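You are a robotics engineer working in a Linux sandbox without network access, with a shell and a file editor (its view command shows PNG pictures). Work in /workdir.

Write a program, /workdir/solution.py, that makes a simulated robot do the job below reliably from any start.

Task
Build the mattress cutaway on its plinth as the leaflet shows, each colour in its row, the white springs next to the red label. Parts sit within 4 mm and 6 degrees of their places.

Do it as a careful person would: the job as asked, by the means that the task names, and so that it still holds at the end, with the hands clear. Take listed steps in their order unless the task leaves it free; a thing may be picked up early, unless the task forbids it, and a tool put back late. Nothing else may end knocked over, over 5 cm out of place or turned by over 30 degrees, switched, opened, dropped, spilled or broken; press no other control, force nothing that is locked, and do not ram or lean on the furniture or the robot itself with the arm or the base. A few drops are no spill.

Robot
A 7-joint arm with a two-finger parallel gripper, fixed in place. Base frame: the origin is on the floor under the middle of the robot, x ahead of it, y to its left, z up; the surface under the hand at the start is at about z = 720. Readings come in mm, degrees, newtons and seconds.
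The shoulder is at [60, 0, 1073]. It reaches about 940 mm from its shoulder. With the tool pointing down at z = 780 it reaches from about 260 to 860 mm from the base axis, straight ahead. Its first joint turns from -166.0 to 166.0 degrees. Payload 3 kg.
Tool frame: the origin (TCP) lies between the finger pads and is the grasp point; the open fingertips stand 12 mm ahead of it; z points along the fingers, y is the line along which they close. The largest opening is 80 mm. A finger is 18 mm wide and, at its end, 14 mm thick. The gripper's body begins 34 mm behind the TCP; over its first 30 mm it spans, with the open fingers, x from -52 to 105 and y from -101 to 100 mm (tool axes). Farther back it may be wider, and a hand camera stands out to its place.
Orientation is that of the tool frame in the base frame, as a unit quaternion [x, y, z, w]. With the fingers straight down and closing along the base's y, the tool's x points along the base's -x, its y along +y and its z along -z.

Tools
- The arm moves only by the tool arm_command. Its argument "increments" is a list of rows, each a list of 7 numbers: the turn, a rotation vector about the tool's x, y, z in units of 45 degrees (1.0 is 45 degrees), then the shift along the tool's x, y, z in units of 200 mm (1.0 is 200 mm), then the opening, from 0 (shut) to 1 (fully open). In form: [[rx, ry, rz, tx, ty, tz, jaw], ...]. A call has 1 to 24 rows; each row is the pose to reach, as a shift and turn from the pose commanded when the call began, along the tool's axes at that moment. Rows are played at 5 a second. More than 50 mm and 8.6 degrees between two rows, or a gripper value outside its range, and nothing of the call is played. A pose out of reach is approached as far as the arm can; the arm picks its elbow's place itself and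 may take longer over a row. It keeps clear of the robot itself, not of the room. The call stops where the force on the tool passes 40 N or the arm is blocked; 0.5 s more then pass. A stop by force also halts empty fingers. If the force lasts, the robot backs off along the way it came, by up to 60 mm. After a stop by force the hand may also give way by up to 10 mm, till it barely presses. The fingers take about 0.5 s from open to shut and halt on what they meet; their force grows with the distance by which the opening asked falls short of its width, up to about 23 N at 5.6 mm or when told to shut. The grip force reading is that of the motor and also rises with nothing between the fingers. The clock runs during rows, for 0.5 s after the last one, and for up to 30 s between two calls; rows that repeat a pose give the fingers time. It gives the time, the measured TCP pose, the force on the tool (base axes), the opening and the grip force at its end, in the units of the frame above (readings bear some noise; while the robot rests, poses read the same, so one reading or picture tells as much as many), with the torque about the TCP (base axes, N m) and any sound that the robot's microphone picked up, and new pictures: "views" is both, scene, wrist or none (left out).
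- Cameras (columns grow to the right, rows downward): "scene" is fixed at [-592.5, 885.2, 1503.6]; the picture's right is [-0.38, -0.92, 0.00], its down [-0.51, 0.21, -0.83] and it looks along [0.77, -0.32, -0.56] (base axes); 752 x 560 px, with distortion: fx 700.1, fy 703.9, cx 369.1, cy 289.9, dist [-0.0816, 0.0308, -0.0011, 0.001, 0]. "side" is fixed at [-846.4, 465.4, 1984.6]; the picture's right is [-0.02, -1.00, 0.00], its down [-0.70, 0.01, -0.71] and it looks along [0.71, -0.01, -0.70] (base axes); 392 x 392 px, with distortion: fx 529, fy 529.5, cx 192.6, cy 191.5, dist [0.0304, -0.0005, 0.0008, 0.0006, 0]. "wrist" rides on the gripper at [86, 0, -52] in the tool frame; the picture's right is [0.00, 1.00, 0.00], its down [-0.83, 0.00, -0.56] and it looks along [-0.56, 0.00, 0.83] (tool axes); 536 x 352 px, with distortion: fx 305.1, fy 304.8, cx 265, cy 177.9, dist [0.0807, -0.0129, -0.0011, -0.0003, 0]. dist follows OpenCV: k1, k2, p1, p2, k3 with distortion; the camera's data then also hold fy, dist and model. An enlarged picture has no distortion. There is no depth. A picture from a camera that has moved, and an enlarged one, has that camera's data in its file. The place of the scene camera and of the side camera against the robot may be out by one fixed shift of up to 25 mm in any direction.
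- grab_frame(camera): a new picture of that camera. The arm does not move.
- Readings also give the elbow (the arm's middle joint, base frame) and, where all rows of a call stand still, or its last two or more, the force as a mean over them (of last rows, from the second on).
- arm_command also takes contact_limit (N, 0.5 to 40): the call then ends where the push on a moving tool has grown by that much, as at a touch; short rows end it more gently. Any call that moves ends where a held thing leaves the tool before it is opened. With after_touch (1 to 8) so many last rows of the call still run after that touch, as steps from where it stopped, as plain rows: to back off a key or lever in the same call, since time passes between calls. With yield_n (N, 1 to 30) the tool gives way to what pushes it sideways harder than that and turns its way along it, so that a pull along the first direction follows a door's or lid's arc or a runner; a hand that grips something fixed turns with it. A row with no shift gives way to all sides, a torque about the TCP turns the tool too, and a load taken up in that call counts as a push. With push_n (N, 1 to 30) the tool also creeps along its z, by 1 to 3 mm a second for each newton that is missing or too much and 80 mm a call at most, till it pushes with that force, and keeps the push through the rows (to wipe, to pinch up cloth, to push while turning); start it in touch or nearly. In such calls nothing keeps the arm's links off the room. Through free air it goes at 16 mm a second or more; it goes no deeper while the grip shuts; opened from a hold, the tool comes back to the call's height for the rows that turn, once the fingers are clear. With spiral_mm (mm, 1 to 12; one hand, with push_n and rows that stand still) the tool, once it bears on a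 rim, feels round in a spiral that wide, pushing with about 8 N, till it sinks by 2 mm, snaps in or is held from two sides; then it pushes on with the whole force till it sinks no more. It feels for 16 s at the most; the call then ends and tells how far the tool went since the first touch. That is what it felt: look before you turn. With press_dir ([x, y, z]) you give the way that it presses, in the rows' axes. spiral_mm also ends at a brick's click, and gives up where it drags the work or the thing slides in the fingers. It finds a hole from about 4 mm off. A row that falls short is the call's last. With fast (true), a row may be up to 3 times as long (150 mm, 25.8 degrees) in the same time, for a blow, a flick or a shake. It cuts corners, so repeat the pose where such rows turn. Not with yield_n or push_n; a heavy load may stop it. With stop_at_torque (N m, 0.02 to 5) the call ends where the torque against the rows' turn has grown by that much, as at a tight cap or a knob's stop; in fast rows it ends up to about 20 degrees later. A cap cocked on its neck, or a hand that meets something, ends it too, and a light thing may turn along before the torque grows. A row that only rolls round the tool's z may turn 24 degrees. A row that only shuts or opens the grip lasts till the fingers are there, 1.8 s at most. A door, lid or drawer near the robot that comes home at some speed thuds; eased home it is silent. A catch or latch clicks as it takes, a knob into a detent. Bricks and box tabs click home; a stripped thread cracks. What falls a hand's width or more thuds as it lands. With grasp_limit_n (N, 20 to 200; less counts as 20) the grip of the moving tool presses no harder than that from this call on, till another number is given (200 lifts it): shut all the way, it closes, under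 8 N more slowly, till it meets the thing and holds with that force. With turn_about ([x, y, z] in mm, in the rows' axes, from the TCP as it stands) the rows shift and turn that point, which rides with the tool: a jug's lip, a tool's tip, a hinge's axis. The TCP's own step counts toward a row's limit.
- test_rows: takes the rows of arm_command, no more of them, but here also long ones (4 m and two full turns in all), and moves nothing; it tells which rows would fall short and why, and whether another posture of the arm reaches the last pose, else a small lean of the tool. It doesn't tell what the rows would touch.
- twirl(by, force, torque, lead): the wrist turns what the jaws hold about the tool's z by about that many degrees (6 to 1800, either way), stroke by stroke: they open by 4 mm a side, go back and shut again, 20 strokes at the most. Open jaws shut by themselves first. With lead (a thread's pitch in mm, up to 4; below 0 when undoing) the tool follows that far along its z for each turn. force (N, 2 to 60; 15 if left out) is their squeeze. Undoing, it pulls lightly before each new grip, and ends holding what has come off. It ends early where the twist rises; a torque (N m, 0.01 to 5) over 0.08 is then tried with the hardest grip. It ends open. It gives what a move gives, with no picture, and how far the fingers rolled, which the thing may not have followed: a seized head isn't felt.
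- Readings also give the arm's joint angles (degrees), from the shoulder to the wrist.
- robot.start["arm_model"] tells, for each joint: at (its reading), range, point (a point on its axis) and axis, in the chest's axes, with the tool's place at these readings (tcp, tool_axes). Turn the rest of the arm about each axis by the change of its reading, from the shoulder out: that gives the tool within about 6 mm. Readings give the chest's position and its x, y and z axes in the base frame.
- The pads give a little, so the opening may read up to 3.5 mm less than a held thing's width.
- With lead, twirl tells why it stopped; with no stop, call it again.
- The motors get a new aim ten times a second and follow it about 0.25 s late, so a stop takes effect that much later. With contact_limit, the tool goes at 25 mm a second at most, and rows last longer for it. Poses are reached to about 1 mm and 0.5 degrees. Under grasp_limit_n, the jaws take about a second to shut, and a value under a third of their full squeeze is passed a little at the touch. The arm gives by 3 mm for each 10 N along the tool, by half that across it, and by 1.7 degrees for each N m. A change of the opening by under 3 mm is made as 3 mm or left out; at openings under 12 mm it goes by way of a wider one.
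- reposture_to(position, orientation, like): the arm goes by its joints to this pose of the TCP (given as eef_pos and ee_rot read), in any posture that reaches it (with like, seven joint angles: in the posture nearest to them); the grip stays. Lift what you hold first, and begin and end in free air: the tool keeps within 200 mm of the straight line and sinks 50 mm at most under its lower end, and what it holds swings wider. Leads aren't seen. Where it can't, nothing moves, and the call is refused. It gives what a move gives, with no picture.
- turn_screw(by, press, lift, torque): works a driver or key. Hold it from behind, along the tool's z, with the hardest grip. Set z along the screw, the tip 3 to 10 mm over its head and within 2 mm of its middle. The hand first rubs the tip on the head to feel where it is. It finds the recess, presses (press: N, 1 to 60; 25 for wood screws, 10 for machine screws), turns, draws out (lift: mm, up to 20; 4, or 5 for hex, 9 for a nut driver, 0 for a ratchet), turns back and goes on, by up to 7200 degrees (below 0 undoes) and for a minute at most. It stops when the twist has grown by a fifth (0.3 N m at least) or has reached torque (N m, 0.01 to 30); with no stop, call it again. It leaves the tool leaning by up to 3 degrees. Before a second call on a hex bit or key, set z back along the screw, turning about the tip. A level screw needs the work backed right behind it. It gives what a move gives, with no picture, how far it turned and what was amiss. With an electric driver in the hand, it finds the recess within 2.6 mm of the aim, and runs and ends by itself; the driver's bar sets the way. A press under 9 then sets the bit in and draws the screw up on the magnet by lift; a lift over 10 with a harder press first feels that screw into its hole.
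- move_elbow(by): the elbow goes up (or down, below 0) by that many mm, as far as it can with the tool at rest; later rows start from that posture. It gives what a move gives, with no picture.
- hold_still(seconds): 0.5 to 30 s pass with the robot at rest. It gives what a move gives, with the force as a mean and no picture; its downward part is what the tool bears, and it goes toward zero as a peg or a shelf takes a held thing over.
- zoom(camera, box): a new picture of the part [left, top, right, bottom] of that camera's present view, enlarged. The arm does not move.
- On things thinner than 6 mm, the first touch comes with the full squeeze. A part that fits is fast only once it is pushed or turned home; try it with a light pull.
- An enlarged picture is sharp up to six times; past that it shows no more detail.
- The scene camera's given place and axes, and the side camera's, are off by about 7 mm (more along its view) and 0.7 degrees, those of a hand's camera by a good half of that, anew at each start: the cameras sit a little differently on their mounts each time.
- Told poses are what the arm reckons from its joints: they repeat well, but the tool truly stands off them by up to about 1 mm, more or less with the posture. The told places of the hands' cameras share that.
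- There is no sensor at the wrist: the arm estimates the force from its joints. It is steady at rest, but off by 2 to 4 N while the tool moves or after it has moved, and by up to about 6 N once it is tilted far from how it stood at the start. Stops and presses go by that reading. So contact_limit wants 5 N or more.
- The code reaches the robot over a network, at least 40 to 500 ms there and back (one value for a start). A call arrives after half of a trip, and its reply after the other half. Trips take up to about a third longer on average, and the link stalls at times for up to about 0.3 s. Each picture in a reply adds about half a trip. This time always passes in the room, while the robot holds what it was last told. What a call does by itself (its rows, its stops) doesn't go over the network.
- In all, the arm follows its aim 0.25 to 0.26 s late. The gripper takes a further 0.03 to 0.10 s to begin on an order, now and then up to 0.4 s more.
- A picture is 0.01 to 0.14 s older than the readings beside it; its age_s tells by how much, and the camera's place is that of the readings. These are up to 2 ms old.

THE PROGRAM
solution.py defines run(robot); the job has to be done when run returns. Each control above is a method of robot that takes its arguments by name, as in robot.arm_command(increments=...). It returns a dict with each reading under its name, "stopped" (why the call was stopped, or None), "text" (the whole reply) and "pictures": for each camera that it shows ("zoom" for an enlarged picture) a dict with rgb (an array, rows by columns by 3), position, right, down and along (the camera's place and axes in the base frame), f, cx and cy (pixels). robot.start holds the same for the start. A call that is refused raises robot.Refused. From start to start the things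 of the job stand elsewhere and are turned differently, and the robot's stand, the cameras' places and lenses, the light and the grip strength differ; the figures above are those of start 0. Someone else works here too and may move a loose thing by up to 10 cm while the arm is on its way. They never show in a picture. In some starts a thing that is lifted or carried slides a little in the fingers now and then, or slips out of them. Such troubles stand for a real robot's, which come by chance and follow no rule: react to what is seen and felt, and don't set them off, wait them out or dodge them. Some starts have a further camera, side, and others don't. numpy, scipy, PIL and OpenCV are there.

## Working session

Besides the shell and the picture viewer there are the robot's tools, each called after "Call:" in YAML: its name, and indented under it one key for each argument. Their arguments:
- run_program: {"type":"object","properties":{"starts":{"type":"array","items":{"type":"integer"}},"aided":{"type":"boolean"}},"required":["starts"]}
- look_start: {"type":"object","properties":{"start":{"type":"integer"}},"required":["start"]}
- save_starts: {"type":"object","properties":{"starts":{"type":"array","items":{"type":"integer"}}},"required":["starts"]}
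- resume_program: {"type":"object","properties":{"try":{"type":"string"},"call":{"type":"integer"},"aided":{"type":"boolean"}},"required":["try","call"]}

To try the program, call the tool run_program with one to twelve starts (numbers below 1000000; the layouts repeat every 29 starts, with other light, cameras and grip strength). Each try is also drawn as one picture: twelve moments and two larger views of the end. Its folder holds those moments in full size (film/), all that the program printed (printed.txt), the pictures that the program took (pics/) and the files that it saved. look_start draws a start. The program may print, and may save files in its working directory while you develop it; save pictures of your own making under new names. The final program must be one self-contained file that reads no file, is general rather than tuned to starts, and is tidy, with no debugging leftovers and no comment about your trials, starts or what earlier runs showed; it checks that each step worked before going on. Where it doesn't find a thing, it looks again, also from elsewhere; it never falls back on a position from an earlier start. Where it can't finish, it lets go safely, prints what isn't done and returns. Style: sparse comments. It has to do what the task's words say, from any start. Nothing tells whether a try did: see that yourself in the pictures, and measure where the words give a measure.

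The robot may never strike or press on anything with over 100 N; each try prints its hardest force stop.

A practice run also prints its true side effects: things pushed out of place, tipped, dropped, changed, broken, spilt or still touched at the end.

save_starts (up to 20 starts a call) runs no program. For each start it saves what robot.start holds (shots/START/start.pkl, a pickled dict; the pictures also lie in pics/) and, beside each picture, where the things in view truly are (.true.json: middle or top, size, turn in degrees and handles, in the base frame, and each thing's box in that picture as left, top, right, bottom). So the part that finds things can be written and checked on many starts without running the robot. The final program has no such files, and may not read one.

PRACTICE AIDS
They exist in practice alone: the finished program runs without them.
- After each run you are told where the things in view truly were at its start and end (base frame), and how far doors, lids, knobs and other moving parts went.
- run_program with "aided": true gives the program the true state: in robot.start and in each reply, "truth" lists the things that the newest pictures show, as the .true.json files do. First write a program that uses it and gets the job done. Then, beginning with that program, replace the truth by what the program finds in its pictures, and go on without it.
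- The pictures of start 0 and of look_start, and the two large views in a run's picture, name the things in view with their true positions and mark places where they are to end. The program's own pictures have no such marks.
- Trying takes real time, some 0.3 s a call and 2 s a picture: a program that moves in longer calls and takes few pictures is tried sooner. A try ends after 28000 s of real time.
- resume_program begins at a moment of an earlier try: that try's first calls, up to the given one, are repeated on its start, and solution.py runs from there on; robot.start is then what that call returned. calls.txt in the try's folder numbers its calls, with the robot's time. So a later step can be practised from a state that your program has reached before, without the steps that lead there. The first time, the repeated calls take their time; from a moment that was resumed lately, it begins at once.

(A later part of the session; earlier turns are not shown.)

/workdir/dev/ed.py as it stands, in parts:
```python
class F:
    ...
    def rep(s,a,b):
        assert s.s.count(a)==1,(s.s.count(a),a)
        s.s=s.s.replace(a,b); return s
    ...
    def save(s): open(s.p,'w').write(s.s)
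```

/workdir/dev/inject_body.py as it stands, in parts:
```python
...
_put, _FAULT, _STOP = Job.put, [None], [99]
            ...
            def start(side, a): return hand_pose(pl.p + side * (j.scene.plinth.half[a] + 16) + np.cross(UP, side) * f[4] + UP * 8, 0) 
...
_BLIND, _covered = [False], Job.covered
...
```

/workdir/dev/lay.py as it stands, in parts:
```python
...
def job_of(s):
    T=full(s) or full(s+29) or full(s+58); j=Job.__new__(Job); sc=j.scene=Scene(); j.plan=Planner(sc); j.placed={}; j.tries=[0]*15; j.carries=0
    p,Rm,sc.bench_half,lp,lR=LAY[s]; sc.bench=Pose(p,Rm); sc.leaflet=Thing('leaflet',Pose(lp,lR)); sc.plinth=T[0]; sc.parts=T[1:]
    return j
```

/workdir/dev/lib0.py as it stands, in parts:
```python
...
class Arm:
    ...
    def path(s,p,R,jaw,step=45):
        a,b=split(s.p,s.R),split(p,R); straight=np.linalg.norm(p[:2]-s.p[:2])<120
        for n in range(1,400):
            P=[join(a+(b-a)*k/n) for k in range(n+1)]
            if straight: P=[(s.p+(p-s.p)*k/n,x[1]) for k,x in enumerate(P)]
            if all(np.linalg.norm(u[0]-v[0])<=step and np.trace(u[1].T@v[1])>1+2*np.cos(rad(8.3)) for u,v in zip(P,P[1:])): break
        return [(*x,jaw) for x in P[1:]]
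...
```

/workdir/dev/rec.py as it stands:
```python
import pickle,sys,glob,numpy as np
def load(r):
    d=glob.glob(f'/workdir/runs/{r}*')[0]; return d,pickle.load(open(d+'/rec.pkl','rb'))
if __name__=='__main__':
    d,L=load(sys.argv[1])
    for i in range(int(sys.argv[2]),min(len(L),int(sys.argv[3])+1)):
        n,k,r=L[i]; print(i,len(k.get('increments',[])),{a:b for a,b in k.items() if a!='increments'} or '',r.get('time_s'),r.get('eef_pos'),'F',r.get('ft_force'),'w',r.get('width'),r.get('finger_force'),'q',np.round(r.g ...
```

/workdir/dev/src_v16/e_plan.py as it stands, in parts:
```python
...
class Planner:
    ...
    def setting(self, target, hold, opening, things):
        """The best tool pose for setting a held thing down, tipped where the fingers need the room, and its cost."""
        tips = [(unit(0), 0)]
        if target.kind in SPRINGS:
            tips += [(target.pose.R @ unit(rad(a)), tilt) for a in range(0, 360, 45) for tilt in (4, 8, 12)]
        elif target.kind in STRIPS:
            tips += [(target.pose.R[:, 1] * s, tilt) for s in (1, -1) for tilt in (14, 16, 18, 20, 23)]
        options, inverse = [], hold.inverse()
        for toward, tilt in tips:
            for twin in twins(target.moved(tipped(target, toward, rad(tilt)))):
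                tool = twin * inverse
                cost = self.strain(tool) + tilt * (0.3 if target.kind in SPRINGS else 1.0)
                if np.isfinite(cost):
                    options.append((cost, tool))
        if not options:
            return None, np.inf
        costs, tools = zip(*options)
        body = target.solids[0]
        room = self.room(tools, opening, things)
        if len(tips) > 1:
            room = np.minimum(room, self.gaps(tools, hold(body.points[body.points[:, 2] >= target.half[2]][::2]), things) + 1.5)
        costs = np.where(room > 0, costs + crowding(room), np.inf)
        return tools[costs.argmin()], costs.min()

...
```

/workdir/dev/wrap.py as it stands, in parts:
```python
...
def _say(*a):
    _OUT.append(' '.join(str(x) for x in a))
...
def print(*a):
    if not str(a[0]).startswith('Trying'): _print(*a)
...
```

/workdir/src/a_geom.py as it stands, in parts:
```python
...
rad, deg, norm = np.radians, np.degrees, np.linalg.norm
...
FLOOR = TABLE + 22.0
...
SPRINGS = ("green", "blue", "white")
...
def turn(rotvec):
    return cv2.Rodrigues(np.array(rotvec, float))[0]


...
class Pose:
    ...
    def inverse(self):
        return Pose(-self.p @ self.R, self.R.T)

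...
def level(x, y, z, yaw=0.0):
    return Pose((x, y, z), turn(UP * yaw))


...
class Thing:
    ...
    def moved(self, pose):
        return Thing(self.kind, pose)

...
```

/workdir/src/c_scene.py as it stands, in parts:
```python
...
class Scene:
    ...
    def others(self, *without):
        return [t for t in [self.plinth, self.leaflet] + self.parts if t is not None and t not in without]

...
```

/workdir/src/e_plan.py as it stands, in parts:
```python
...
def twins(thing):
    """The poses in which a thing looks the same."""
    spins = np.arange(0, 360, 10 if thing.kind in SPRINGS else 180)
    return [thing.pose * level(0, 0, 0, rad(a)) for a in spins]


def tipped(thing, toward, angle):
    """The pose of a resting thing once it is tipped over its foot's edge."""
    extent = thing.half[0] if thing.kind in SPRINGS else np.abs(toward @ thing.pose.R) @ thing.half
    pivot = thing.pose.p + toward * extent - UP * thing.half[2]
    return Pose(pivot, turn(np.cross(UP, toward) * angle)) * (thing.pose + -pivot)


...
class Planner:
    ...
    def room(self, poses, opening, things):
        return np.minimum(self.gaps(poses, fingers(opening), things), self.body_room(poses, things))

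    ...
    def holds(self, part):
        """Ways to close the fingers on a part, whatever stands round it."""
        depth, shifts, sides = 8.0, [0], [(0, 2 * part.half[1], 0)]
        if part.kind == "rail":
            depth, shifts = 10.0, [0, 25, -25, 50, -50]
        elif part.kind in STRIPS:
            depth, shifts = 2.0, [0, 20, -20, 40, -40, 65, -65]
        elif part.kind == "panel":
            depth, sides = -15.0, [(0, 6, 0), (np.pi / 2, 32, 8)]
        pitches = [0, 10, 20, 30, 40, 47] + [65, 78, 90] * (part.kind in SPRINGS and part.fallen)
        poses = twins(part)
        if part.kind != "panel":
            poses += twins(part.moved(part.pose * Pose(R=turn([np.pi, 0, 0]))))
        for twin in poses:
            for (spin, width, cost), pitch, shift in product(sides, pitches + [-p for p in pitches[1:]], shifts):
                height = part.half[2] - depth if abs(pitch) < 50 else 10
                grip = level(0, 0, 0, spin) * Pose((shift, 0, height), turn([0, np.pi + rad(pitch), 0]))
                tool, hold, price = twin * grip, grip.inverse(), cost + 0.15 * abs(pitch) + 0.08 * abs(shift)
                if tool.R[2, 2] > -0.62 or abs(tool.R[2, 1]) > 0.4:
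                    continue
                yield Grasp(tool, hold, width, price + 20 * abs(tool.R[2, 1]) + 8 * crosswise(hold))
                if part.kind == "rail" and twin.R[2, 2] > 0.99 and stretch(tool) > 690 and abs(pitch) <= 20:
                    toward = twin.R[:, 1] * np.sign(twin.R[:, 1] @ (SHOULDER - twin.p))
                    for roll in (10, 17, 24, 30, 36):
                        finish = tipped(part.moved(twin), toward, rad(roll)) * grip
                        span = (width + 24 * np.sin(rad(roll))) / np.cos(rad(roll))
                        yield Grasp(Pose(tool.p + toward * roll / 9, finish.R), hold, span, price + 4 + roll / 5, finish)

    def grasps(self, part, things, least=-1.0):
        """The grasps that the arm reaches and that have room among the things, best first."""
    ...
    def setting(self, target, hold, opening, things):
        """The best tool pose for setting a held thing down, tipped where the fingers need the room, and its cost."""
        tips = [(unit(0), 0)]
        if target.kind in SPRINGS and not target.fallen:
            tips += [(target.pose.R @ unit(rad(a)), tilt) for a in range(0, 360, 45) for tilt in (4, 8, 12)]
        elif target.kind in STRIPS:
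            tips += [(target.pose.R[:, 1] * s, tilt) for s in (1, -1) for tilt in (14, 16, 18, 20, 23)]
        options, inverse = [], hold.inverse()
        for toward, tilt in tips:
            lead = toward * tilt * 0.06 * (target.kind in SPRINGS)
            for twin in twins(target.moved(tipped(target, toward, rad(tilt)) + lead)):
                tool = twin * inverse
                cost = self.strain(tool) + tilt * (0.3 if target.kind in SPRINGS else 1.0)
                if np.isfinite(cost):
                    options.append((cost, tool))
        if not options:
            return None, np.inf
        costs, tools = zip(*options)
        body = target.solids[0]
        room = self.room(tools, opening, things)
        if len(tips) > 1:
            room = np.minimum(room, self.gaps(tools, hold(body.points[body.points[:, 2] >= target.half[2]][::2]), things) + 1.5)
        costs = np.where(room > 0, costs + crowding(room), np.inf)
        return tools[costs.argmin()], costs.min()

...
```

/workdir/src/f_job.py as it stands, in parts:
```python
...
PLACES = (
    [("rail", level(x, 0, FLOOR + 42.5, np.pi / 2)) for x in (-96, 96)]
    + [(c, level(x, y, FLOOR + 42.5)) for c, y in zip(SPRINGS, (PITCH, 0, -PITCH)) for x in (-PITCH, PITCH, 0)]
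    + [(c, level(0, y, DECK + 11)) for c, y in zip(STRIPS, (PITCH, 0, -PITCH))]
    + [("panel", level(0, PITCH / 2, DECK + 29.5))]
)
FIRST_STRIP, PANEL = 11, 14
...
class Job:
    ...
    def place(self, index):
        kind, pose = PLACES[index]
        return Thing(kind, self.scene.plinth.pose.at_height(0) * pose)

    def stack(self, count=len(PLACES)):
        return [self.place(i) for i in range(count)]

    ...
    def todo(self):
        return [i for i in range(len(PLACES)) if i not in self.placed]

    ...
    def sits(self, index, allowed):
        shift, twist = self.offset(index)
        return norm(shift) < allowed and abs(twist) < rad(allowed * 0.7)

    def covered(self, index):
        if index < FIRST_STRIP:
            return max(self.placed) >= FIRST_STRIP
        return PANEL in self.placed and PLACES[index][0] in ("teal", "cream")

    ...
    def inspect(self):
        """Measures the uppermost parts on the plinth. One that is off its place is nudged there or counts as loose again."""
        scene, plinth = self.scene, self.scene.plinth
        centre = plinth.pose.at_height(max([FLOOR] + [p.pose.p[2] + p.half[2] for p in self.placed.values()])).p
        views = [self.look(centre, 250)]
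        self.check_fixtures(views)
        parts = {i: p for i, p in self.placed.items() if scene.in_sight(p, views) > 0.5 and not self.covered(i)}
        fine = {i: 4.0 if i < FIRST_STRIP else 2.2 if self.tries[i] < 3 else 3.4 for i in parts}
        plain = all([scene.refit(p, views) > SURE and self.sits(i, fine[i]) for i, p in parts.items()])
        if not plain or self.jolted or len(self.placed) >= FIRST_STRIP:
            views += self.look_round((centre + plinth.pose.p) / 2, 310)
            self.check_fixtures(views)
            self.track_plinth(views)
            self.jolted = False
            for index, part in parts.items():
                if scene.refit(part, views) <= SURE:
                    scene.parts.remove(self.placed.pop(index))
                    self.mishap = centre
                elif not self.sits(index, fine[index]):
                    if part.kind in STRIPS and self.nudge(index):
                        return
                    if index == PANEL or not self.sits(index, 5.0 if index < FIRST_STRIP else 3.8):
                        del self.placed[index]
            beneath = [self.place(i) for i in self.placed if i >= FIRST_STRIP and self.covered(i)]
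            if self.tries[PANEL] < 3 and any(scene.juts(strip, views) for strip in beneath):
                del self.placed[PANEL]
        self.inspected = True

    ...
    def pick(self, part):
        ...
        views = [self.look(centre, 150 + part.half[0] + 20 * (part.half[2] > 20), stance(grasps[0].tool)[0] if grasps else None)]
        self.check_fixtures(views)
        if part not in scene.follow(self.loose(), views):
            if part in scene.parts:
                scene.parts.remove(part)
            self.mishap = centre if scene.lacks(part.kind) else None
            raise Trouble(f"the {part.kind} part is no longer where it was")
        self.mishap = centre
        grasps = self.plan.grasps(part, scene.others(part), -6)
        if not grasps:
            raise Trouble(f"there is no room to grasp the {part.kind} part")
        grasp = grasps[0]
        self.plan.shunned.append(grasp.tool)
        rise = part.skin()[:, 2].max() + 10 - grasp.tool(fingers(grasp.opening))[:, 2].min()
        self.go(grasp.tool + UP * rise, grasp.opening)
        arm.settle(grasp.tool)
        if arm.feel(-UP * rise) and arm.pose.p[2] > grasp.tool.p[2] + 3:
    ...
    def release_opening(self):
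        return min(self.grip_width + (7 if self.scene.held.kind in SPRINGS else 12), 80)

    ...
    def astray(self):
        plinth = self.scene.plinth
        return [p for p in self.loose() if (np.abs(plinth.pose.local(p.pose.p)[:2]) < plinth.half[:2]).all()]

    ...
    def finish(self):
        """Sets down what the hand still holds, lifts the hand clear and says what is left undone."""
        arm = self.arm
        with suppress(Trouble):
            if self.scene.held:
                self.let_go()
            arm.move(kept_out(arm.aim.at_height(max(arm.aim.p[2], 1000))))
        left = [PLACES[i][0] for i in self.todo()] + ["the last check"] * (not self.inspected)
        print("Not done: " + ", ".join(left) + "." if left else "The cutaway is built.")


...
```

```bash
cd /workdir; cat dev/wrap.py dev/sum.sh dev/t27.py dev/t26.py dev/lay.py dev/ed.py; ls dev
```

```text
# ---- dev recorder
import pickle as _pk, time as _tm, traceback as _tb
np.set_printoptions(precision=1, suppress=True, linewidth=200)
_LOG, _OUT = [], []
def _say(*a):
    _OUT.append(' '.join(str(x) for x in a))
def _strip(r):
    r = dict(r); r['pictures'] = {k: {a: b for a, b in v.items() if a != 'rgb'} for k, v in r.get('pictures', {}).items()}
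    return r
class _Rec:
    def __init__(s, r):
        s._r = r; s.start = r.start; s.Refused = r.Refused; s.truth = r.start.get('truth'); s.t = 0; _LOG.append(('start', {}, _strip(r.start)))
    def __getattr__(s, n):
        def call(**k):
            r = getattr(s._r, n)(**k); _LOG.append((n, k, _strip(r))); s.t = r.get('time_s', s.t)
            if r.get('pictures'): s.truth = r.get('truth')
            if r.get('stopped') and 'as was asked' not in r['stopped']: _say('  STOP call', len(_LOG) - 1, r['stopped'])
            if 'ound' in r.get('text', '') or 'thud' in r.get('text', ''): _say('  SOUND call', len(_LOG) - 1, [l for l in r['text'].split('\n') if 'ound' in l or 'thud' in l])
            return r
        return call
_AG, _GAPS = [0], []
_cal = calibrate
def calibrate(*a):
    _AG[0] = _cal(*a); return _AG[0]
_NAME = dict(rail='rail', panel='panel', plinth='plinth', green='spring', blue='spring', white='spring', teal='strip', cream='strip', pink='strip')
def _true(job, kind, p):
    L = [t for t in job.arm.robot.truth or [] if _NAME[kind] in t['name']]
    if not L: return None
    t = min(L, key=lambda t: norm(np.array(t['centre'][:2]) - p[:2]))
    return np.array([*t['centre'][:2], np.mean(t['foot_top_z'])]) - UP * 11 * (kind == 'panel'), rad(t['yaw'] + 90 * (kind == 'rail')), t['tilt']
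def _off(pose, frame, kind, t):
    if t is None: return '?'
    return '%s y%.1f t%d' % ((t[0] - pose.p) @ frame.R, 0 if kind in SPRINGS else deg(wrap(t[1] - pose.yaw, np.pi)), t[2])
def _hook(cls, name, after, before=None):
    f = getattr(cls, name)
    def g(self, *a, **k):
        pre = before(self, *a, **k) if before else None
        r = f(self, *a, **k); after(self, pre, r, *a, **k); return r
    setattr(cls, name, g)
def _surveyed(j, pre, r):
    s = j.scene; pl = s.plinth.pose
    j.true_plinth = _true(j, 'plinth', pl.p)
    _say('survey c%d' % len(_LOG), 'parts', len(s.parts), 'mount', j.arm.optics.mount * [1, 1, 1, 57, 57, 57, 100], 'plinth', _off(pl, pl, 'plinth', j.true_plinth), 'bench', s.bench_half, 'agree %.2f' % _AG[0], 'gain', j.arm.optics.gain * 10)
def _picked(j, pre, r, part, *a, **k):
    _say('pick c%d t%d' % (len(_LOG) - 1, j.arm.robot.t), part.kind, 'err', _off(part.pose, part.pose, part.kind, _true(j, part.kind, part.pose.p)), 'w', j.arm.width, j.arm.reply['finger_force'], 'st', np.round(deg(stance(j.arm.pose))), 'str %d el %d' % (stretch(j.arm.pose), j.arm.reply['elbow'][2]))
def _seat(j, tool, target):
    _GAPS.clear()
    h = j.arm.pose * j.scene.held.pose; t = _true(j, target.kind, h.p); pl = j.scene.plinth.pose
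    j.slide = '?' if t is None else '%s t%d' % (np.round((t[0] - h.p) @ j.arm.pose.R), t[2] - round(deg(np.arccos(min(1, h.R[2, 2])))))
def _seated(j, pre, r, tool, target):
    _say('  put c%d' % (len(_LOG) - 1), target.kind, 'aside' if target.pose.p[2] < 775 else '', 'inhand', j.slide, 'gap', _GAPS, 'tip', np.round(deg((tool * j.scene.held.pose).R[:, 2] @ j.scene.plinth.pose.R)[:2]))
def _report(j, i):
    pl = j.scene.plinth.pose; want = j.place(i).pose; kind = PLACES[i][0]; t = _true(j, kind, want.p); tp = j.true_plinth = _true(j, 'plinth', pl.p) or j.true_plinth
    if tp is None: return '?'
    return _off(level(*tp[0][:2], pl.p[2], pl.yaw + wrap(tp[1] - pl.yaw, np.pi)) * pl.inverse() * want, pl, kind, t)
def _inspected(j, pre, r):
    if not pre: return
    i = max(pre); lost = [k for k in pre if k not in j.placed]
    _say('    insp c%d' % (len(_LOG) - 1), i, 'seen', (j.placed[i].pose.p - j.place(i).pose.p)[:2] @ j.scene.plinth.pose.R[:2, :2] if i in j.placed else '-', 'TRUE', _report(j, i), ('UNPLACED %s' % lost) if lost else '')
def _nudged(j, pre, r, i): _say('    NUDGE c%d' % (len(_LOG) - 1), i, pre, r)
def _searched(j, pre, r, views): _say('  SEARCH c%d' % (len(_LOG) - 1), 'lacks', [k for k in STOCK if j.scene.lacks(k)], 'new', [(p.kind, np.round(p.pose.p), round(deg(np.arccos(min(1, abs(p.pose.R[2, 2]))))), _off(p.pose, Pose(), p.kind, _true(j, p.kind, p.pose.p))) for p in j.scene.parts if p not in pre])
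_hook(Job, 'survey', _surveyed); _hook(Job, 'pick', _picked); _hook(Job, 'seat', _seated, _seat); _hook(Job, 'inspect', _inspected, lambda j: list(j.placed))
_hook(Job, 'nudge', _nudged, lambda j, i: (j.offset(i)[0][:2], round(deg(j.offset(i)[1]), 1), _report(j, i))); _hook(Job, 'search', _searched, lambda j, v: list(j.scene.parts))
_hook(Job, 'lower', lambda j, pre, r, *a: _GAPS.append(float(round(r, 1))))
def _tracked(j, pre, r, views):
    pl = j.scene.plinth; pose, share, n = fit(pl, views, j.scene.others(pl), (6, 3, 2)); t = _true(j, 'plinth', pl.pose.p)
    _say('    plinth c%d' % (len(_LOG) - 1), 'fit-old', (pose.p - pre.p)[:2], 'y%.2f' % deg(pose.yaw - pre.yaw), 'share %.2f n %d' % (share, n), 'MOVED' * (pl.pose is not pre), 'true-model', _off(pl.pose, pl.pose, 'plinth', t))
_hook(Job, 'track_plinth', _tracked, lambda j, v: j.scene.plinth.pose)
def _followed(s, pre, r, parts, views):
    for p, at in pre.items():
        if p not in s.parts or norm(p.pose.p - at) > 6: _say('  FOLLOW c%d' % (len(_LOG) - 1), p.kind, np.round(at), '->', np.round(p.pose.p) if p in s.parts else 'gone')
    for p in s.parts:
        if p not in pre: _say('  FOLLOW c%d' % (len(_LOG) - 1), 'new', p.kind, np.round(p.pose.p))
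_hook(Scene, 'follow', _followed, lambda s, parts, views: {p: p.pose.p for p in s.parts})
_step = Job.step
def _step2(j):
    try: _step(j)
    except Trouble: raise
    except Exception: _say('EXCEPTION', _tb.format_exc()); raise
Job.step = _step2
_init = Trouble.__init__
def _trouble(self, *a):
    _say('  TROUBLE c%d' % (len(_LOG) - 1), *a, _GAPS if 'go down' in a[0] else ''); _init(self, *a)
_print = print
def print(*a):
    if not str(a[0]).startswith('Trying'): _print(*a)
Trouble.__init__ = _trouble
_run = run
def run(robot):
    rec, t0 = _Rec(robot), _tm.process_time()
    try:
        _run(rec)
    except Exception:
        _say(_tb.format_exc()); print(_tb.format_exc()[-120:])
    finally:
        if type(robot).__name__ != 'Replay':
            if rec.truth is not None:
                for cam in robot.start['pictures']: rec.grab_frame(camera=cam)
            _pk.dump(_LOG, open('rec.pkl', 'wb')); open('dev.txt', 'w').write('\n'.join(_OUT) + '\n')
        print('calls', len(_LOG), 'robot s %d' % rec.t, 'cpu %d' % (_tm.process_time() - t0))
#!/bin/bash
cd /workdir; for d in runs/$1_*; do echo "== $d"; grep -v "^pick\|put c.*gap \[[-0-9.]*\] \|insp c.*t0 $\|plinth c.*[0-9]  true-model\|STOP.*held thing left" $d/dev.txt | cut -c1-170 | head -${2:-16}; done
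from lay import *
j=job_of(0); sc=j.scene; plan=j.plan
for idx in range(4,11):
    things=[sc.plinth]+j.stack(idx); target=j.place(idx); out=[]
    for pitch in (0,10,20):
      hold=Pose((0,0,34.5),turn([0,np.pi+rad(pitch),0])).inverse(); row=[]
      for tilt in (0,2,3,4,5,6,8):
        best=(-99,)
        for a in range(0,360,22) if tilt else [0]:
            tools=[t*hold.inverse() for t in twins(target.moved(tipped(target,target.pose.R@unit(rad(a)),rad(tilt))))]
            body=target.solids[0]
            r=np.minimum(np.minimum(plan.gaps(tools,fingers(46.4+5),things),plan.gaps(tools,BODY,things)+0),plan.gaps(tools,hold(body.points[body.points[:,2]>=42.5][::2]),things)+1.5)
            best=max(best,(round(float(r.max()),1),a,int(r.argmax())*10))
        row.append(best)
      print(idx,'pitch',pitch,*['%4.1f(%3d,%3d)'%b for b in row])
import glob,re,sys,collections,numpy as np
np.set_printoptions(precision=1,suppress=True,linewidth=200)
S=collections.defaultdict(list)
for d in sorted(glob.glob('/workdir/runs/*')):
    if d.split('/')[-1][:3] not in sys.argv[1:]: continue
    tip=None
    for l in open(d+'/dev.txt'):
        m=re.search(r'put c\d+ (green|blue|white)  inhand.*gap \[(.*?)\] tip \[(.*?)\]',l)
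        if m: tip=np.array(m[3].split(),float)
        m=re.search(r'insp c\d+ (\d+) seen.*TRUE \[(.*?)\]',l)
        if m and tip is not None:
            e=np.array(m[2].split(),float)[:2]; t=np.hypot(*tip); u=tip/t if t else np.array([1,0.])
            S[(int(m[1]) if t else 0,int(round(t/4)*4))].append((e@u,e@[-u[1],u[0]],np.hypot(*e),d.split('/')[-1])); tip=None
for k,v in sorted(S.items()):
    A=np.array([x[:3] for x in v]); print(k,len(v),'mean',A.mean(0)[:2],'sd',A.std(0)[:2],'worst',[(np.round(x[:2],1).tolist(),x[3][:3]+x[3][9:]) for x in sorted(v,key=lambda x:-x[2])[:4]])
from rp import *
def _make():
    out={}
    for s in range(29):
        run=[d for d in sorted(glob.glob('/workdir/runs/0[12]*')) if int(d.split('start')[1])%29==s and os.path.exists(d+'/rec.pkl')][-1].split('/')[-1]
        R=opened(run); o,pl=optics_of(R); V=[R.view(i,o) for i in R.pics()[:8]]; V=[v for v in V if abs(v.tool.p[2]-1173)<6]
        sc=Scene(); assert sc.find_bench(V) and sc.find_leaflet(V)
        out[s]=(sc.bench.p,sc.bench.R,sc.bench_half,sc.leaflet.pose.p,sc.leaflet.pose.R)
    pickle.dump(out,open('/workdir/dev/lay.pkl','wb'))
if not os.path.exists('/workdir/dev/lay.pkl'): _make()
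LAY=pickle.load(open('/workdir/dev/lay.pkl','rb'))
def job_of(s):
    T=full(s) or full(s+29) or full(s+58); j=Job.__new__(Job); sc=j.scene=Scene(); j.plan=Planner(sc); j.placed={}; j.tries=[0]*15; j.carries=0
    p,Rm,sc.bench_half,lp,lR=LAY[s]; sc.bench=Pose(p,Rm); sc.leaflet=Thing('leaflet',Pose(lp,lR)); sc.plinth=T[0]; sc.parts=T[1:]
    return j
class F:
    def __init__(s,p): s.p='/workdir/'+p; s.s=open(s.p).read()
    def rep(s,a,b):
        assert s.s.count(a)==1,(s.s.count(a),a)
        s.s=s.s.replace(a,b); return s
    def cut(s,a,b,new):
        i=s.s.index(a); j=s.s.index(b,i); s.s=s.s[:i]+new+s.s[j:]; return s
    def save(s): open(s.p,'w').write(s.s)
a.jpg
a.png
b.jpg
build.sh
col.py
coldata.pkl
coldata.py
core.py
e1.py
e2.py
e3.py
e4.py
ed.py
fk.py
geo.py
inject.py
inject_body.py
lay.pkl
lay.py
lib0.py
m0.jpg
m12.jpg
m18.jpg
m24.jpg
m30.jpg
m6.jpg
mkinj.py
mont.py
rec.py
rp.py
show.py
src_v14
src_v16
src_v17
stats.py
sum.sh
t1.py
t10.py
t11.py
t12.py
t13.py
t14.py
t15.py
t16.py
t17.py
t18.py
t19.py
t2.py
t20.py
t21.py
t22.py
t23.py
t24.py
t25.py
t26.py
t27.py
t3.py
t4.py
t5.py
t6.py
t7.py
t8.py
t9.py
top.py
wr.npy
wrap.py
```

```bash
cd /workdir/dev; time python3 t27.py | grep "pitch 0"; python3 t26.py 019 020 021 022 | cut -c1-220; cat rp.py | head -60
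```

```text
4 pitch 0 11.3(  0, 10) 11.4( 88,  0) 11.6( 88, 20) 11.8( 88,  0) 11.9( 88,340) 12.0( 88,  0) 12.7( 88, 10)
5 pitch 0 -2.7(  0, 40) -0.4(  0, 40)  0.7(352,320)  1.9(352,140)  3.1(352,140)  4.3(352,140)  5.5(308,150)
6 pitch 0 -2.7(  0, 40) -0.4(176, 40)  0.7(176, 40)  1.9(176, 40)  3.1(176, 40)  4.0(198,220)  5.8(198,220)
7 pitch 0  2.5(  0,320)  4.8(330,140)  5.7(198, 40)  5.6(264,140)  5.7(286, 40)  6.0(286, 40)  6.5(242,140)
8 pitch 0  1.0(  0,140)  2.8(308,140)  3.7(308,140)  4.6(308,140)  5.6(308,140)  6.4(308,140)  8.2(308,140)
9 pitch 0  1.0(  0, 40)  3.0(242, 40)  3.7(242, 40)  4.2(242, 40)  5.0(220,220)  6.1(220, 40)  8.3(220, 40)
10 pitch 0  2.5(  0,320)  4.8(330,140)  5.7(198, 40)  5.6(264,140)  5.7(286, 40)  6.0(286, 40)  6.5(242,140)
(0, 0) 108 mean [-0.3 -0. ] sd [0.9 0.8] worst [([-2.7, 0.7], '020184'), ([-1.7, 1.6], '019145'), ([-2.3, -0.1], '019145'), ([1.3, 1.9], '022213')]
(5, 12) 31 mean [ 0.3 -0.8] sd [1.1 0.8] worst [([1.9, -2.8], '020184'), ([-1.8, -1.9], '019151'), ([2.5, -0.2], '019172'), ([1.8, -1.4], '022215')]
(6, 12) 30 mean [0.6 0.3] sd [1.4 0.9] worst [([-3.6, 0.6], '019147'), ([2.5, 1.2], '022210'), ([2.5, -0.6], '021196'), ([2.2, 0.9], '019154')]
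(7, 4) 22 mean [ 0.2 -0.1] sd [0.9 0.7] worst [([-1.5, 1.6], '021206'), ([1.9, -0.7], '021192'), ([-1.3, 1.5], '019147'), ([1.2, -0.8], '021191')]
(7, 8) 6 mean [1.5 0.1] sd [1.6 0.5] worst [([2.8, 1.2], '019171'), ([2.8, 0.1], '019154'), ([2.8, 0.2], '021198'), ([2.2, -0.6], '021196')]
(7, 12) 1 mean [ 2.2 -0.6] sd [0. 0.] worst [([2.2, -0.6], '021212')]
(8, 8) 27 mean [-0.7 -0.3] sd [1.3 0.8] worst [([-2.5, -1.6], '019145'), ([-2.8, -0.1], '019171'), ([-2.8, 0.2], '021195'), ([-2.3, -1.1], '021193')]
(8, 12) 1 mean [ 2.1 -0.6] sd [0. 0.] worst [([2.1, -0.6], '022209')]
(9, 8) 28 mean [-1.1 -0. ] sd [1.3 0.7] worst [([-5.0, -0.5], '022209'), ([-3.7, -0.4], '022213'), ([-1.6, -2.0], '019148'), ([-1.6, 1.6], '019172')]
(10, 4) 26 mean [ 0.4 -0.1] sd [0.7 1.1] worst [([-0.2, -2.7], '019145'), ([1.4, 1.8], '022213'), ([1.9, 1.2], '019172'), ([-0.2, 1.9], '019156')]
(10, 8) 1 mean [ 1.5 -1. ] sd [0. 0.] worst [([1.5, -1.0], '019148')]
from core import *
from rec import load
class End(BaseException): pass
class Replay:
    class Refused(Exception): pass
    def __init__(s,run,upto=None):
        s.dir,s.L=load(run); s.i=0; s.num=dict(zip([i for i,x in enumerate(s.L) if x[2]['pictures']],sorted({int(f.split('/')[-1].split('_')[0]) for f in glob.glob(s.dir+'/pics/*.png')}))); s.upto=upto or len(s.L)-1; s.start=s.reply(0); s.warned=False
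    def reply(s,i):
        r=dict(s.L[i][2]); r['pictures']={k:dict(v,rgb=cv2.imread(f'{s.dir}/pics/{s.num[i]:03d}_{k}.png')[...,::-1].copy()) for k,v in r['pictures'].items()}; return r
    def arm_command(s,**k): return s.next('arm_command',k)
    def reposture_to(s,**k): return s.next('reposture_to',k)
    def next(s,n,k):
        s.i+=1
        if s.i>s.upto: raise End
        if not s.warned and (n!=s.L[s.i][0] or len(k.get('increments',[]))!=len(s.L[s.i][1].get('increments',[]))): print('diverged at',s.i); s.warned=True
        return s.reply(s.i)
    def view(s,i,optics,held=None):
        r=s.reply(i); P=Pose(r['eef_pos'],Rotation.from_quat(r['ee_rot']).as_matrix()); hand=[Thing('finger',Pose((0,k*(r['width']/2+18.5),-17))) for k in(1,-1)]+[held]*bool(held); v=View(r['pictures']['wrist'],optics,[t.moved(P*t.pose) for t in hand]); v.tool=P; return v
    def pics(s): return [i for i,(n,k,r) in enumerate(s.L) if i and 'wrist' in r['pictures'] and 'width' in r]
def upto(run,n):
    R=Replay(run,n); j=Job(R)
    try: j.build()
    except End: pass
    return R,j
def truth_of(R,i,kind,p):
    nm=dict(green='spring',blue='spring',white='spring',teal='strip',cream='strip',pink='strip').get(kind,kind)
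    t=min([t for t in R.L[i][2]['truth'] if nm in t['name']],key=lambda t:norm(np.array(t['centre'][:2])-p[:2])); return t
def marks(v,thing,others,k=3,reach=3):
    im=draw(v,[thing],k); e=Edges(v,thing,others,reach)
    for u in e.pixels: cv2.circle(im,tuple(np.round((u+.5)*k-.5).astype(int)),1,(0,255,0),-1)
    return im
import re,os
def opened(run):
    d=glob.glob(f'/workdir/runs/{run}')[0]; R=Replay.__new__(Replay); R.dir=d; R.L=pickle.load(open(d+'/rec.pkl','rb')); R.num=dict(zip([i for i,x in enumerate(R.L) if x[2]['pictures']],sorted({int(f.split('/')[-1].split('_')[0]) for f in glob.glob(d+'/pics/*.png')})))
    R.dev=open(d+'/dev.txt').read().split('\n'); R.s=int(d.split('start')[1]); return R
def optics_of(R):
    f=R.dir+'/optics.pkl'
    if not os.path.exists(f):
        T=full(R.s%29) or full(R.s%29+29); o=Optics(); V=[R.view(i,o) for i in R.pics()[:16]]; n=sum(abs(v.tool.p[2]-1173)<6 and abs(norm((v.tool.p-SHOULDER)[:2])-560)<6 for v in V[:8])
        o.balance(V[:n],within_reach(*bench_span(View(R.reply(0)['pictures']['scene'],Optics())))); pl=Thing('plinth',T[0].pose)
        calibrate(pl,V[n:n+8]+[v for v in V[:n] if v.shows(pl.pose.p[None])[0]],T[1:]); pickle.dump((o.mount,o.gain,pl.pose.p,pl.pose.R),open(f,'wb'))
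    o=Optics(); o.mount,o.gain,p,Rm=pickle.load(open(f,'rb')); return o,Thing('plinth',Pose(p,Rm))
def true_thing(R,i,kind,p):
    t=truth_of(R,i,kind,p); z=t['foot_top_z'][0]+SHAPES[kind][0].half[2]
    return Thing(kind,level(*t['centre'][:2],z,rad(t['yaw']+90*(kind=='rail'))))
def pic_before(R,c): return max(i for i in R.pics() if i<=c)
real	0m13.509s
user	0m13.527s
sys	0m0.064s
```

```bash
cd /workdir; sed -n '28,70p' runs/022_start209/dev.txt | cut -c1-190; cat dev/rec.py | head -30; cat dev/inject_body.py dev/mkinj.py
```

```text
  put c155 blue aside inhand [-1.  0.  0.] t1 gap [0.1] tip [0. 0.]
pick c164 t404 blue err [-0.2  0.3  0. ] y0.0 t0 w 45.1 33.0 st [46. -0.  0.] str 676 el 1162
  put c169 blue  inhand [-0.  0. -1.] t0 gap [-0.5] tip [-4.  0.]
    insp c173 7 seen [-0.2 -0.2] TRUE [-1.4 -0.1  0. ] y0.0 t0 
pick c178 t438 white err [0.4 0.2 0. ] y0.0 t0 w 45.2 33.4 st [42.  0. -0.] str 508 el 1293
  put c185 white  inhand [-1. -0. -0.] t0 gap [0.1] tip [ 8. -8.]
    insp c189 8 seen [ 1.6 -0.8] TRUE [ 1.  -1.9  0. ] y0.0 t0 
pick c194 t473 white err [0.2 1.  0. ] y0.0 t0 w 45.3 32.8 st [62. -0.  0.] str 557 el 1248
  put c198 white  inhand [-1. -1. -0.] t0 gap [-0.3] tip [-6. -6.]
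    plinth c208 fit-old [-0.1  1. ] y0.03 share 0.93 n 423  true-model [0.5 0.2 8. ] y-0.4 t0
    insp c208 9 seen [3.  3.7] TRUE [3.2 3.9 0. ] y0.0 t0 
pick c214 t525 white err [0.  0.1 0. ] y0.0 t0 w 45.1 33.2 st [43. -0.  0.] str 522 el 1236
  put c218 white  inhand [-0.  0. -0.] t1 gap [0.2] tip [-0. -4.]
    plinth c228 fit-old [-0.6  1. ] y0.05 share 0.98 n 359 MOVED true-model [0.8 1.3 8. ] y-0.4 t0
    insp c228 10 seen [1.2 1.9] TRUE [-0.   0.2  0. ] y0.0 t0 UNPLACED [9]
  TROUBLE c236 the fingers met something on the way down 
  SEARCH c243 lacks [] new []
  TROUBLE c248 the fingers met something on the way down 
  SEARCH c256 lacks [] new []
  TROUBLE c262 the fingers met something on the way down 
  SEARCH c271 lacks [] new []
  TROUBLE c276 the fingers met something on the way down 
  SEARCH c284 lacks [] new []
  TROUBLE c290 the fingers met something on the way down 
  SEARCH c297 lacks [] new []
  TROUBLE c303 the fingers met something on the way down 
  SEARCH c311 lacks [] new []
  TROUBLE c317 the fingers met something on the way down 
  SEARCH c324 lacks [] new []
  TROUBLE c331 the fingers met something on the way down 
  SEARCH c339 lacks [] new []
  TROUBLE c344 the fingers met something on the way down 
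  SEARCH c351 lacks [] new []
    plinth c360 fit-old [0.5 0.2] y0.01 share 0.98 n 352  true-model [0.8 1.3 8. ] y-0.4 t0
    insp c360 10 seen [0.8 1.6] TRUE [-0.   0.2  0. ] y0.0 t0 UNPLACED [9]
  SOUND call 366 ['heard: thud']
  TROUBLE c366 the fingers met something on the way down 
  FOLLOW c375 rail [261. 306. 784.] -> gone
  SEARCH c375 lacks ['rail'] new []
  SEARCH c390 lacks [] new [('rail', array([401., 435., 786.]), 0, '[ 1.1 -1.4 -2. ] y-0.6 t0')]
  TROUBLE c396 the fingers met something on the way down 
  SEARCH c403 lacks [] new []
import pickle,sys,glob,numpy as np
def load(r):
    d=glob.glob(f'/workdir/runs/{r}*')[0]; return d,pickle.load(open(d+'/rec.pkl','rb'))
if __name__=='__main__':
    d,L=load(sys.argv[1])
    for i in range(int(sys.argv[2]),min(len(L),int(sys.argv[3])+1)):
        n,k,r=L[i]; print(i,len(k.get('increments',[])),{a:b for a,b in k.items() if a!='increments'} or '',r.get('time_s'),r.get('eef_pos'),'F',r.get('ft_force'),'w',r.get('width'),r.get('finger_force'),'q',np.round(r.get('joint angles',[])).astype(int).tolist(),(r.get('stopped') or '')[:70])


# ---- dev fault injection
_put, _FAULT, _STOP = Job.put, [None], [99]
def _drop_at(j, pose, name):
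    held = j.scene.held
    tools = [t * held.pose.inverse() for t in twins(held.moved(pose))]
    j.go(min(tools, key=lambda t: effort(t) + crowding(j.plan.room([t], 80, j.scene.others())[0] - 10))); j.arm.set_jaw(80); j.arm.play([j.arm.aim] * 5); _say('INJECT', name, np.round(pose.p))
    raise Trouble('injected ' + name)
def _inject(j, target):
    f, n, held = _FAULT[0], len(j.placed), j.scene.held
    if f and n == f[1] and target.pose.p[2] > 775:
        _FAULT[0] = None; _STOP[0] = n + f[2]; pl = j.scene.plinth.pose
        if f[0] == 'lying':
            spot = j.plan.free_places(held.moved(j.origin.pose), j.scene.others() + j.stack(), UPRIGHT)[f[3]].pose
            axis = spot.R[:, 0] if held.kind == 'rail' else unit(azimuth(spot.p) + 1.0)
            _drop_at(j, Pose(spot.p + UP * 12, turn(axis * rad(f[4])) @ spot.R), 'lying')
        if f[0] == 'over':
            _drop_at(j, target.pose + pl.R @ f[3], 'over')
        if f[0] == 'bowl':
            o = min([p for p in j.loose() if p.kind in SPRINGS], key=lambda p: norm(p.pose.p - j.origin.pose.p))
            _drop_at(j, Pose(o.pose.p + np.array(f[3]), j.origin.pose.R), 'bowl')
        if f[0] == 'jut':
            _put(j, target.moved(target.pose * level(*f[3][:2], 0, rad(f[3][2])))); j.scene.parts[-1] = target; _say('INJECT jut'); _BLIND[0] = True
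            return
        if f[0] == 'push':
            _put(j, target); j.placed[n] = target; j.back_off()
            sides = [(s * pl.R[:, a], a) for s in (1, -1) for a in (0, 1)]
            def start(side, a): return hand_pose(pl.p + side * (j.scene.plinth.half[a] + 16) + np.cross(UP, side) * f[4] + UP * 8, 0) 
            opts = []
            for side, a in sides:
                for x in (side, -side):
                    P = Pose(start(side, a).p, np.c_[x, np.cross(x, UP), -UP]) * Pose(R=turn([0, rad(30) * (x @ side), 0]))
                    for Q in (P, Pose(start(side, a).p, np.c_[x, np.cross(x, UP), -UP]) * Pose(R=turn([0, -rad(30) * (x @ side), 0]))):
                        if np.isfinite(effort(Q)): opts.append((j.plan.room([Q], 8, j.scene.others())[0] - effort(Q) / 10 + 3 * (j.scene.from_edge(pl.p - side * 60) > 110), Q, side))
            _, Q, side = max(opts, key=lambda o: o[0])
            j.go(Q + UP * 110, 8); j.arm.feel(-UP * 110); j.arm.move(j.arm.aim + -side * (f[3] + 6), stride=6); j.arm.move(j.arm.aim + side * 15); j.arm.move(j.arm.aim + UP * 120); _say('INJECT push')
            raise Trouble('injected push')
    _put(j, target)
Job.put = _inject
_BLIND, _covered = [False], Job.covered
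def _cov(j, i):
    if PANEL in j.placed: _BLIND[0] = False
    return _covered(j, i) or (_BLIND[0] and i == 11)
Job.covered = _cov
_todo = Job.todo
Job.todo = lambda j: [i for i in _todo(j) if i < _STOP[0] or j.scene.held or j.mishap is not None]
_run2 = run
def run(robot):
    _FAULT[0] = _FAULTS.get(tuple(round(x) for x in robot.start['truth'][0]['centre'][:2]), None); _say('FAULT', _FAULT[0]); _run2(robot)
from core import *
def make(d):
    out={}
    for s,f in d.items():
        T=full(s%29) or full(s%29+29) or full(s%29+58); out[tuple(int(round(x)) for x in T[0].pose.p[:2])]=f
    assert len(out)==len(d)
    open('/workdir/dev/inject.py','w').write(open('/workdir/dev/inject_body.py').read()+'_FAULTS = %r\n'%out); print(list(d))
```

```bash
cd /workdir; cp -r src dev/src_v18; cat > /tmp/e.py <<'EOF'
import sys; sys.path.insert(0,'/workdir/dev')
from ed import F
p=F('src/e_plan.py')
p.rep('''        elif part.kind == "panel":
            depth, sides = -15.0, [(0, 6, 0), (np.pi / 2, 32, 8)]
''','''        elif part.kind == "panel":
            depth, sides = -15.0, [(0, 6, 0), (np.pi / 2, 32, 8)]
        elif part.pose.p[2] > FLOOR + 35:
            shifts = [0, 5, -5]
''')
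p.rep("for tilt in (4, 8, 12)]","for tilt in (2, 3.5, 5, 8)]")
p.rep('''            lead = toward * tilt * 0.06 * (target.kind in SPRINGS)
            for twin in twins(target.moved(tipped(target, toward, rad(tilt)) + lead)):
''','''            for twin in twins(target.moved(tipped(target, toward, rad(tilt)))):
''')
p.rep("tilt * (0.3 if target.kind in SPRINGS else 1.0)","tilt * (2.0 if target.kind in SPRINGS else 1.0)")
p.save()
j=F('src/f_job.py')
j.rep("(7 if self.scene.held.kind in SPRINGS else 12)","(5 if self.scene.held.kind in SPRINGS else 12)")
j.rep("fine = {i: 4.0 if i < FIRST_STRIP","fine = {i: 3.6 if i < FIRST_STRIP")
j.rep('''                    if index == PANEL or not self.sits(index, 5.0 if index < FIRST_STRIP else 3.8):
''','''                    if index == PANEL or self.worth_retaking(index):
''')
j.rep('''    def covered(self, index):
''','''    def worth_retaking(self, index):
        """A part that is only a little off is taken up again if the fingers have room to; one far off in any case."""
        part = self.placed[index]
        if self.sits(index, 3.6):
            return False
        return not self.sits(index, 8) or self.tries[index] < 4 and bool(self.plan.grasps(part, self.scene.others(part), 1.0))

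    def covered(self, index):
''')
j.rep("grasps = self.plan.grasps(part, scene.others(part), -6)","grasps = self.plan.grasps(part, scene.others(part), -1.5 if part in self.astray() else -6)")
j.rep('''        left = [PLACES[i][0] for i in self.todo()] + ["the last check"] * (not self.inspected)
''','''        left = [PLACES[i][0] for i in self.todo()] + ["the last check"] * (not self.inspected)
        left += [f"{PLACES[i][0]} (off its place)" for i in self.placed if not self.sits(i, 4.0)]
''')
j.save()
i=F('dev/inject_body.py')
i.rep("Job.covered = _cov\n","Job.covered = _cov\n_juts = Scene.juts\nScene.juts = lambda s, *a: not _BLIND[0] and _juts(s, *a)\n")
i.rep("        if f[0] == 'push':","""        if f[0] == 'off':
            _put(j, target.moved(target.pose * level(*f[3], 0))); j.scene.parts[-1] = target; _say('INJECT off')
            return
        if f[0] == 'push':""")
i.rep("_FAULTS.get(tuple(round(x) for x in robot.start['truth'][0]['centre'][:2]), None)","_FAULTS[min(_FAULTS, key=lambda k: norm(np.subtract(k, robot.start['truth'][0]['centre'][:2])))]")
i.save()
EOF
python3 /tmp/e.py; dev/build.sh wrap; cat > dev/t28.py <<'EOF'
from lay import *
for s in range(0,29,2):
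    j=job_of(s); sc=j.scene; out=[]
    for idx in range(4,11):
        things=[sc.plinth,sc.leaflet]+j.stack(idx); target=j.place(idx)
        hold=Pose((0,0,34.5),turn([0,np.pi,0])).inverse()
        tool,c=j.plan.setting(target,hold,46.4+5,things)
        out.append('%d:%.1f(%4.1f) c%2.0f'%(idx,deg(np.arccos(min(1,-tool.R[2,2]))),j.plan.room([tool],51.4,things)[0],c) if tool else '%d:none'%idx)
    print(s,*out)
EOF
cd dev; time python3 t28.py
```

```text
1543 solution.py
0 4:0.0(14.6) c 2 5:5.0( 3.1) c17 6:5.0( 3.1) c18 7:0.0( 2.5) c 8 8:2.0( 2.6) c12 9:2.0( 2.6) c13 10:0.0( 2.5) c 8
2 4:0.0(14.6) c 2 5:5.0( 3.1) c17 6:5.0( 3.1) c18 7:0.0( 2.5) c 8 8:2.0( 2.6) c12 9:2.0( 2.6) c13 10:0.0( 2.5) c 8
4 4:0.0(14.6) c 2 5:5.0( 3.1) c17 6:5.0( 3.1) c18 7:0.0( 2.5) c 8 8:2.0( 2.6) c12 9:2.0( 2.6) c13 10:0.0( 2.5) c 8
6 4:0.0(14.6) c 2 5:5.0( 3.1) c18 6:5.0( 3.1) c17 7:0.0( 2.5) c 8 8:2.0( 2.6) c13 9:2.0( 2.6) c12 10:0.0( 2.5) c 8
8 4:0.0(14.6) c 2 5:5.0( 3.1) c18 6:5.0( 3.1) c17 7:0.0( 2.5) c 8 8:2.0( 2.6) c13 9:2.0( 2.6) c12 10:0.0( 2.5) c 8
10 4:0.0(14.6) c 2 5:5.0( 3.1) c18 6:5.0( 3.1) c17 7:0.0( 2.5) c 8 8:2.0( 2.6) c13 9:2.0( 2.6) c12 10:0.0( 2.5) c 8
12 4:0.0(14.6) c 2 5:5.0( 3.1) c18 6:5.0( 3.1) c17 7:0.0( 2.5) c 8 8:2.0( 2.6) c13 9:2.0( 2.6) c12 10:0.0( 2.5) c 8
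14 4:0.0(14.6) c 2 5:5.0( 3.1) c17 6:5.0( 3.1) c18 7:0.0( 2.5) c 8 8:2.0( 2.6) c12 9:2.0( 2.6) c13 10:0.0( 2.5) c 8
16 4:0.0(14.6) c 2 5:5.0( 3.1) c17 6:5.0( 3.1) c18 7:0.0( 2.5) c 8 8:2.0( 2.6) c12 9:2.0( 2.6) c13 10:0.0( 2.5) c 8
18 4:0.0(15.0) c 2 5:5.0( 3.1) c17 6:5.0( 3.1) c17 7:0.0( 2.5) c 9 8:2.0( 2.6) c12 9:2.0( 2.6) c12 10:0.0( 2.5) c 9
20 4:0.0(14.6) c 2 5:5.0( 3.1) c17 6:5.0( 3.1) c18 7:0.0( 2.5) c 8 8:2.0( 2.6) c12 9:2.0( 2.6) c13 10:0.0( 2.5) c 8
22 4:0.0(14.6) c 2 5:5.0( 3.1) c17 6:5.0( 3.1) c18 7:0.0( 2.5) c 8 8:2.0( 2.6) c12 9:2.0( 2.6) c13 10:0.0( 2.5) c 8
24 4:0.0(14.6) c 2 5:5.0( 3.1) c17 6:5.0( 3.1) c18 7:0.0( 2.5) c 8 8:2.0( 2.6) c12 9:2.0( 2.6) c13 10:0.0( 2.5) c 8
26 4:0.0(14.6) c 2 5:5.0( 3.1) c17 6:5.0( 3.1) c18 7:0.0( 2.5) c 8 8:2.0( 2.6) c12 9:2.0( 2.6) c13 10:0.0( 2.5) c 8
28 4:0.0(14.6) c 2 5:5.0( 3.1) c17 6:5.0( 3.1) c18 7:0.0( 2.5) c 8 8:2.0( 2.6) c12 9:2.0( 2.6) c13 10:0.0( 2.5) c 8
real	0m28.895s
user	0m30.661s
sys	0m0.872s
```

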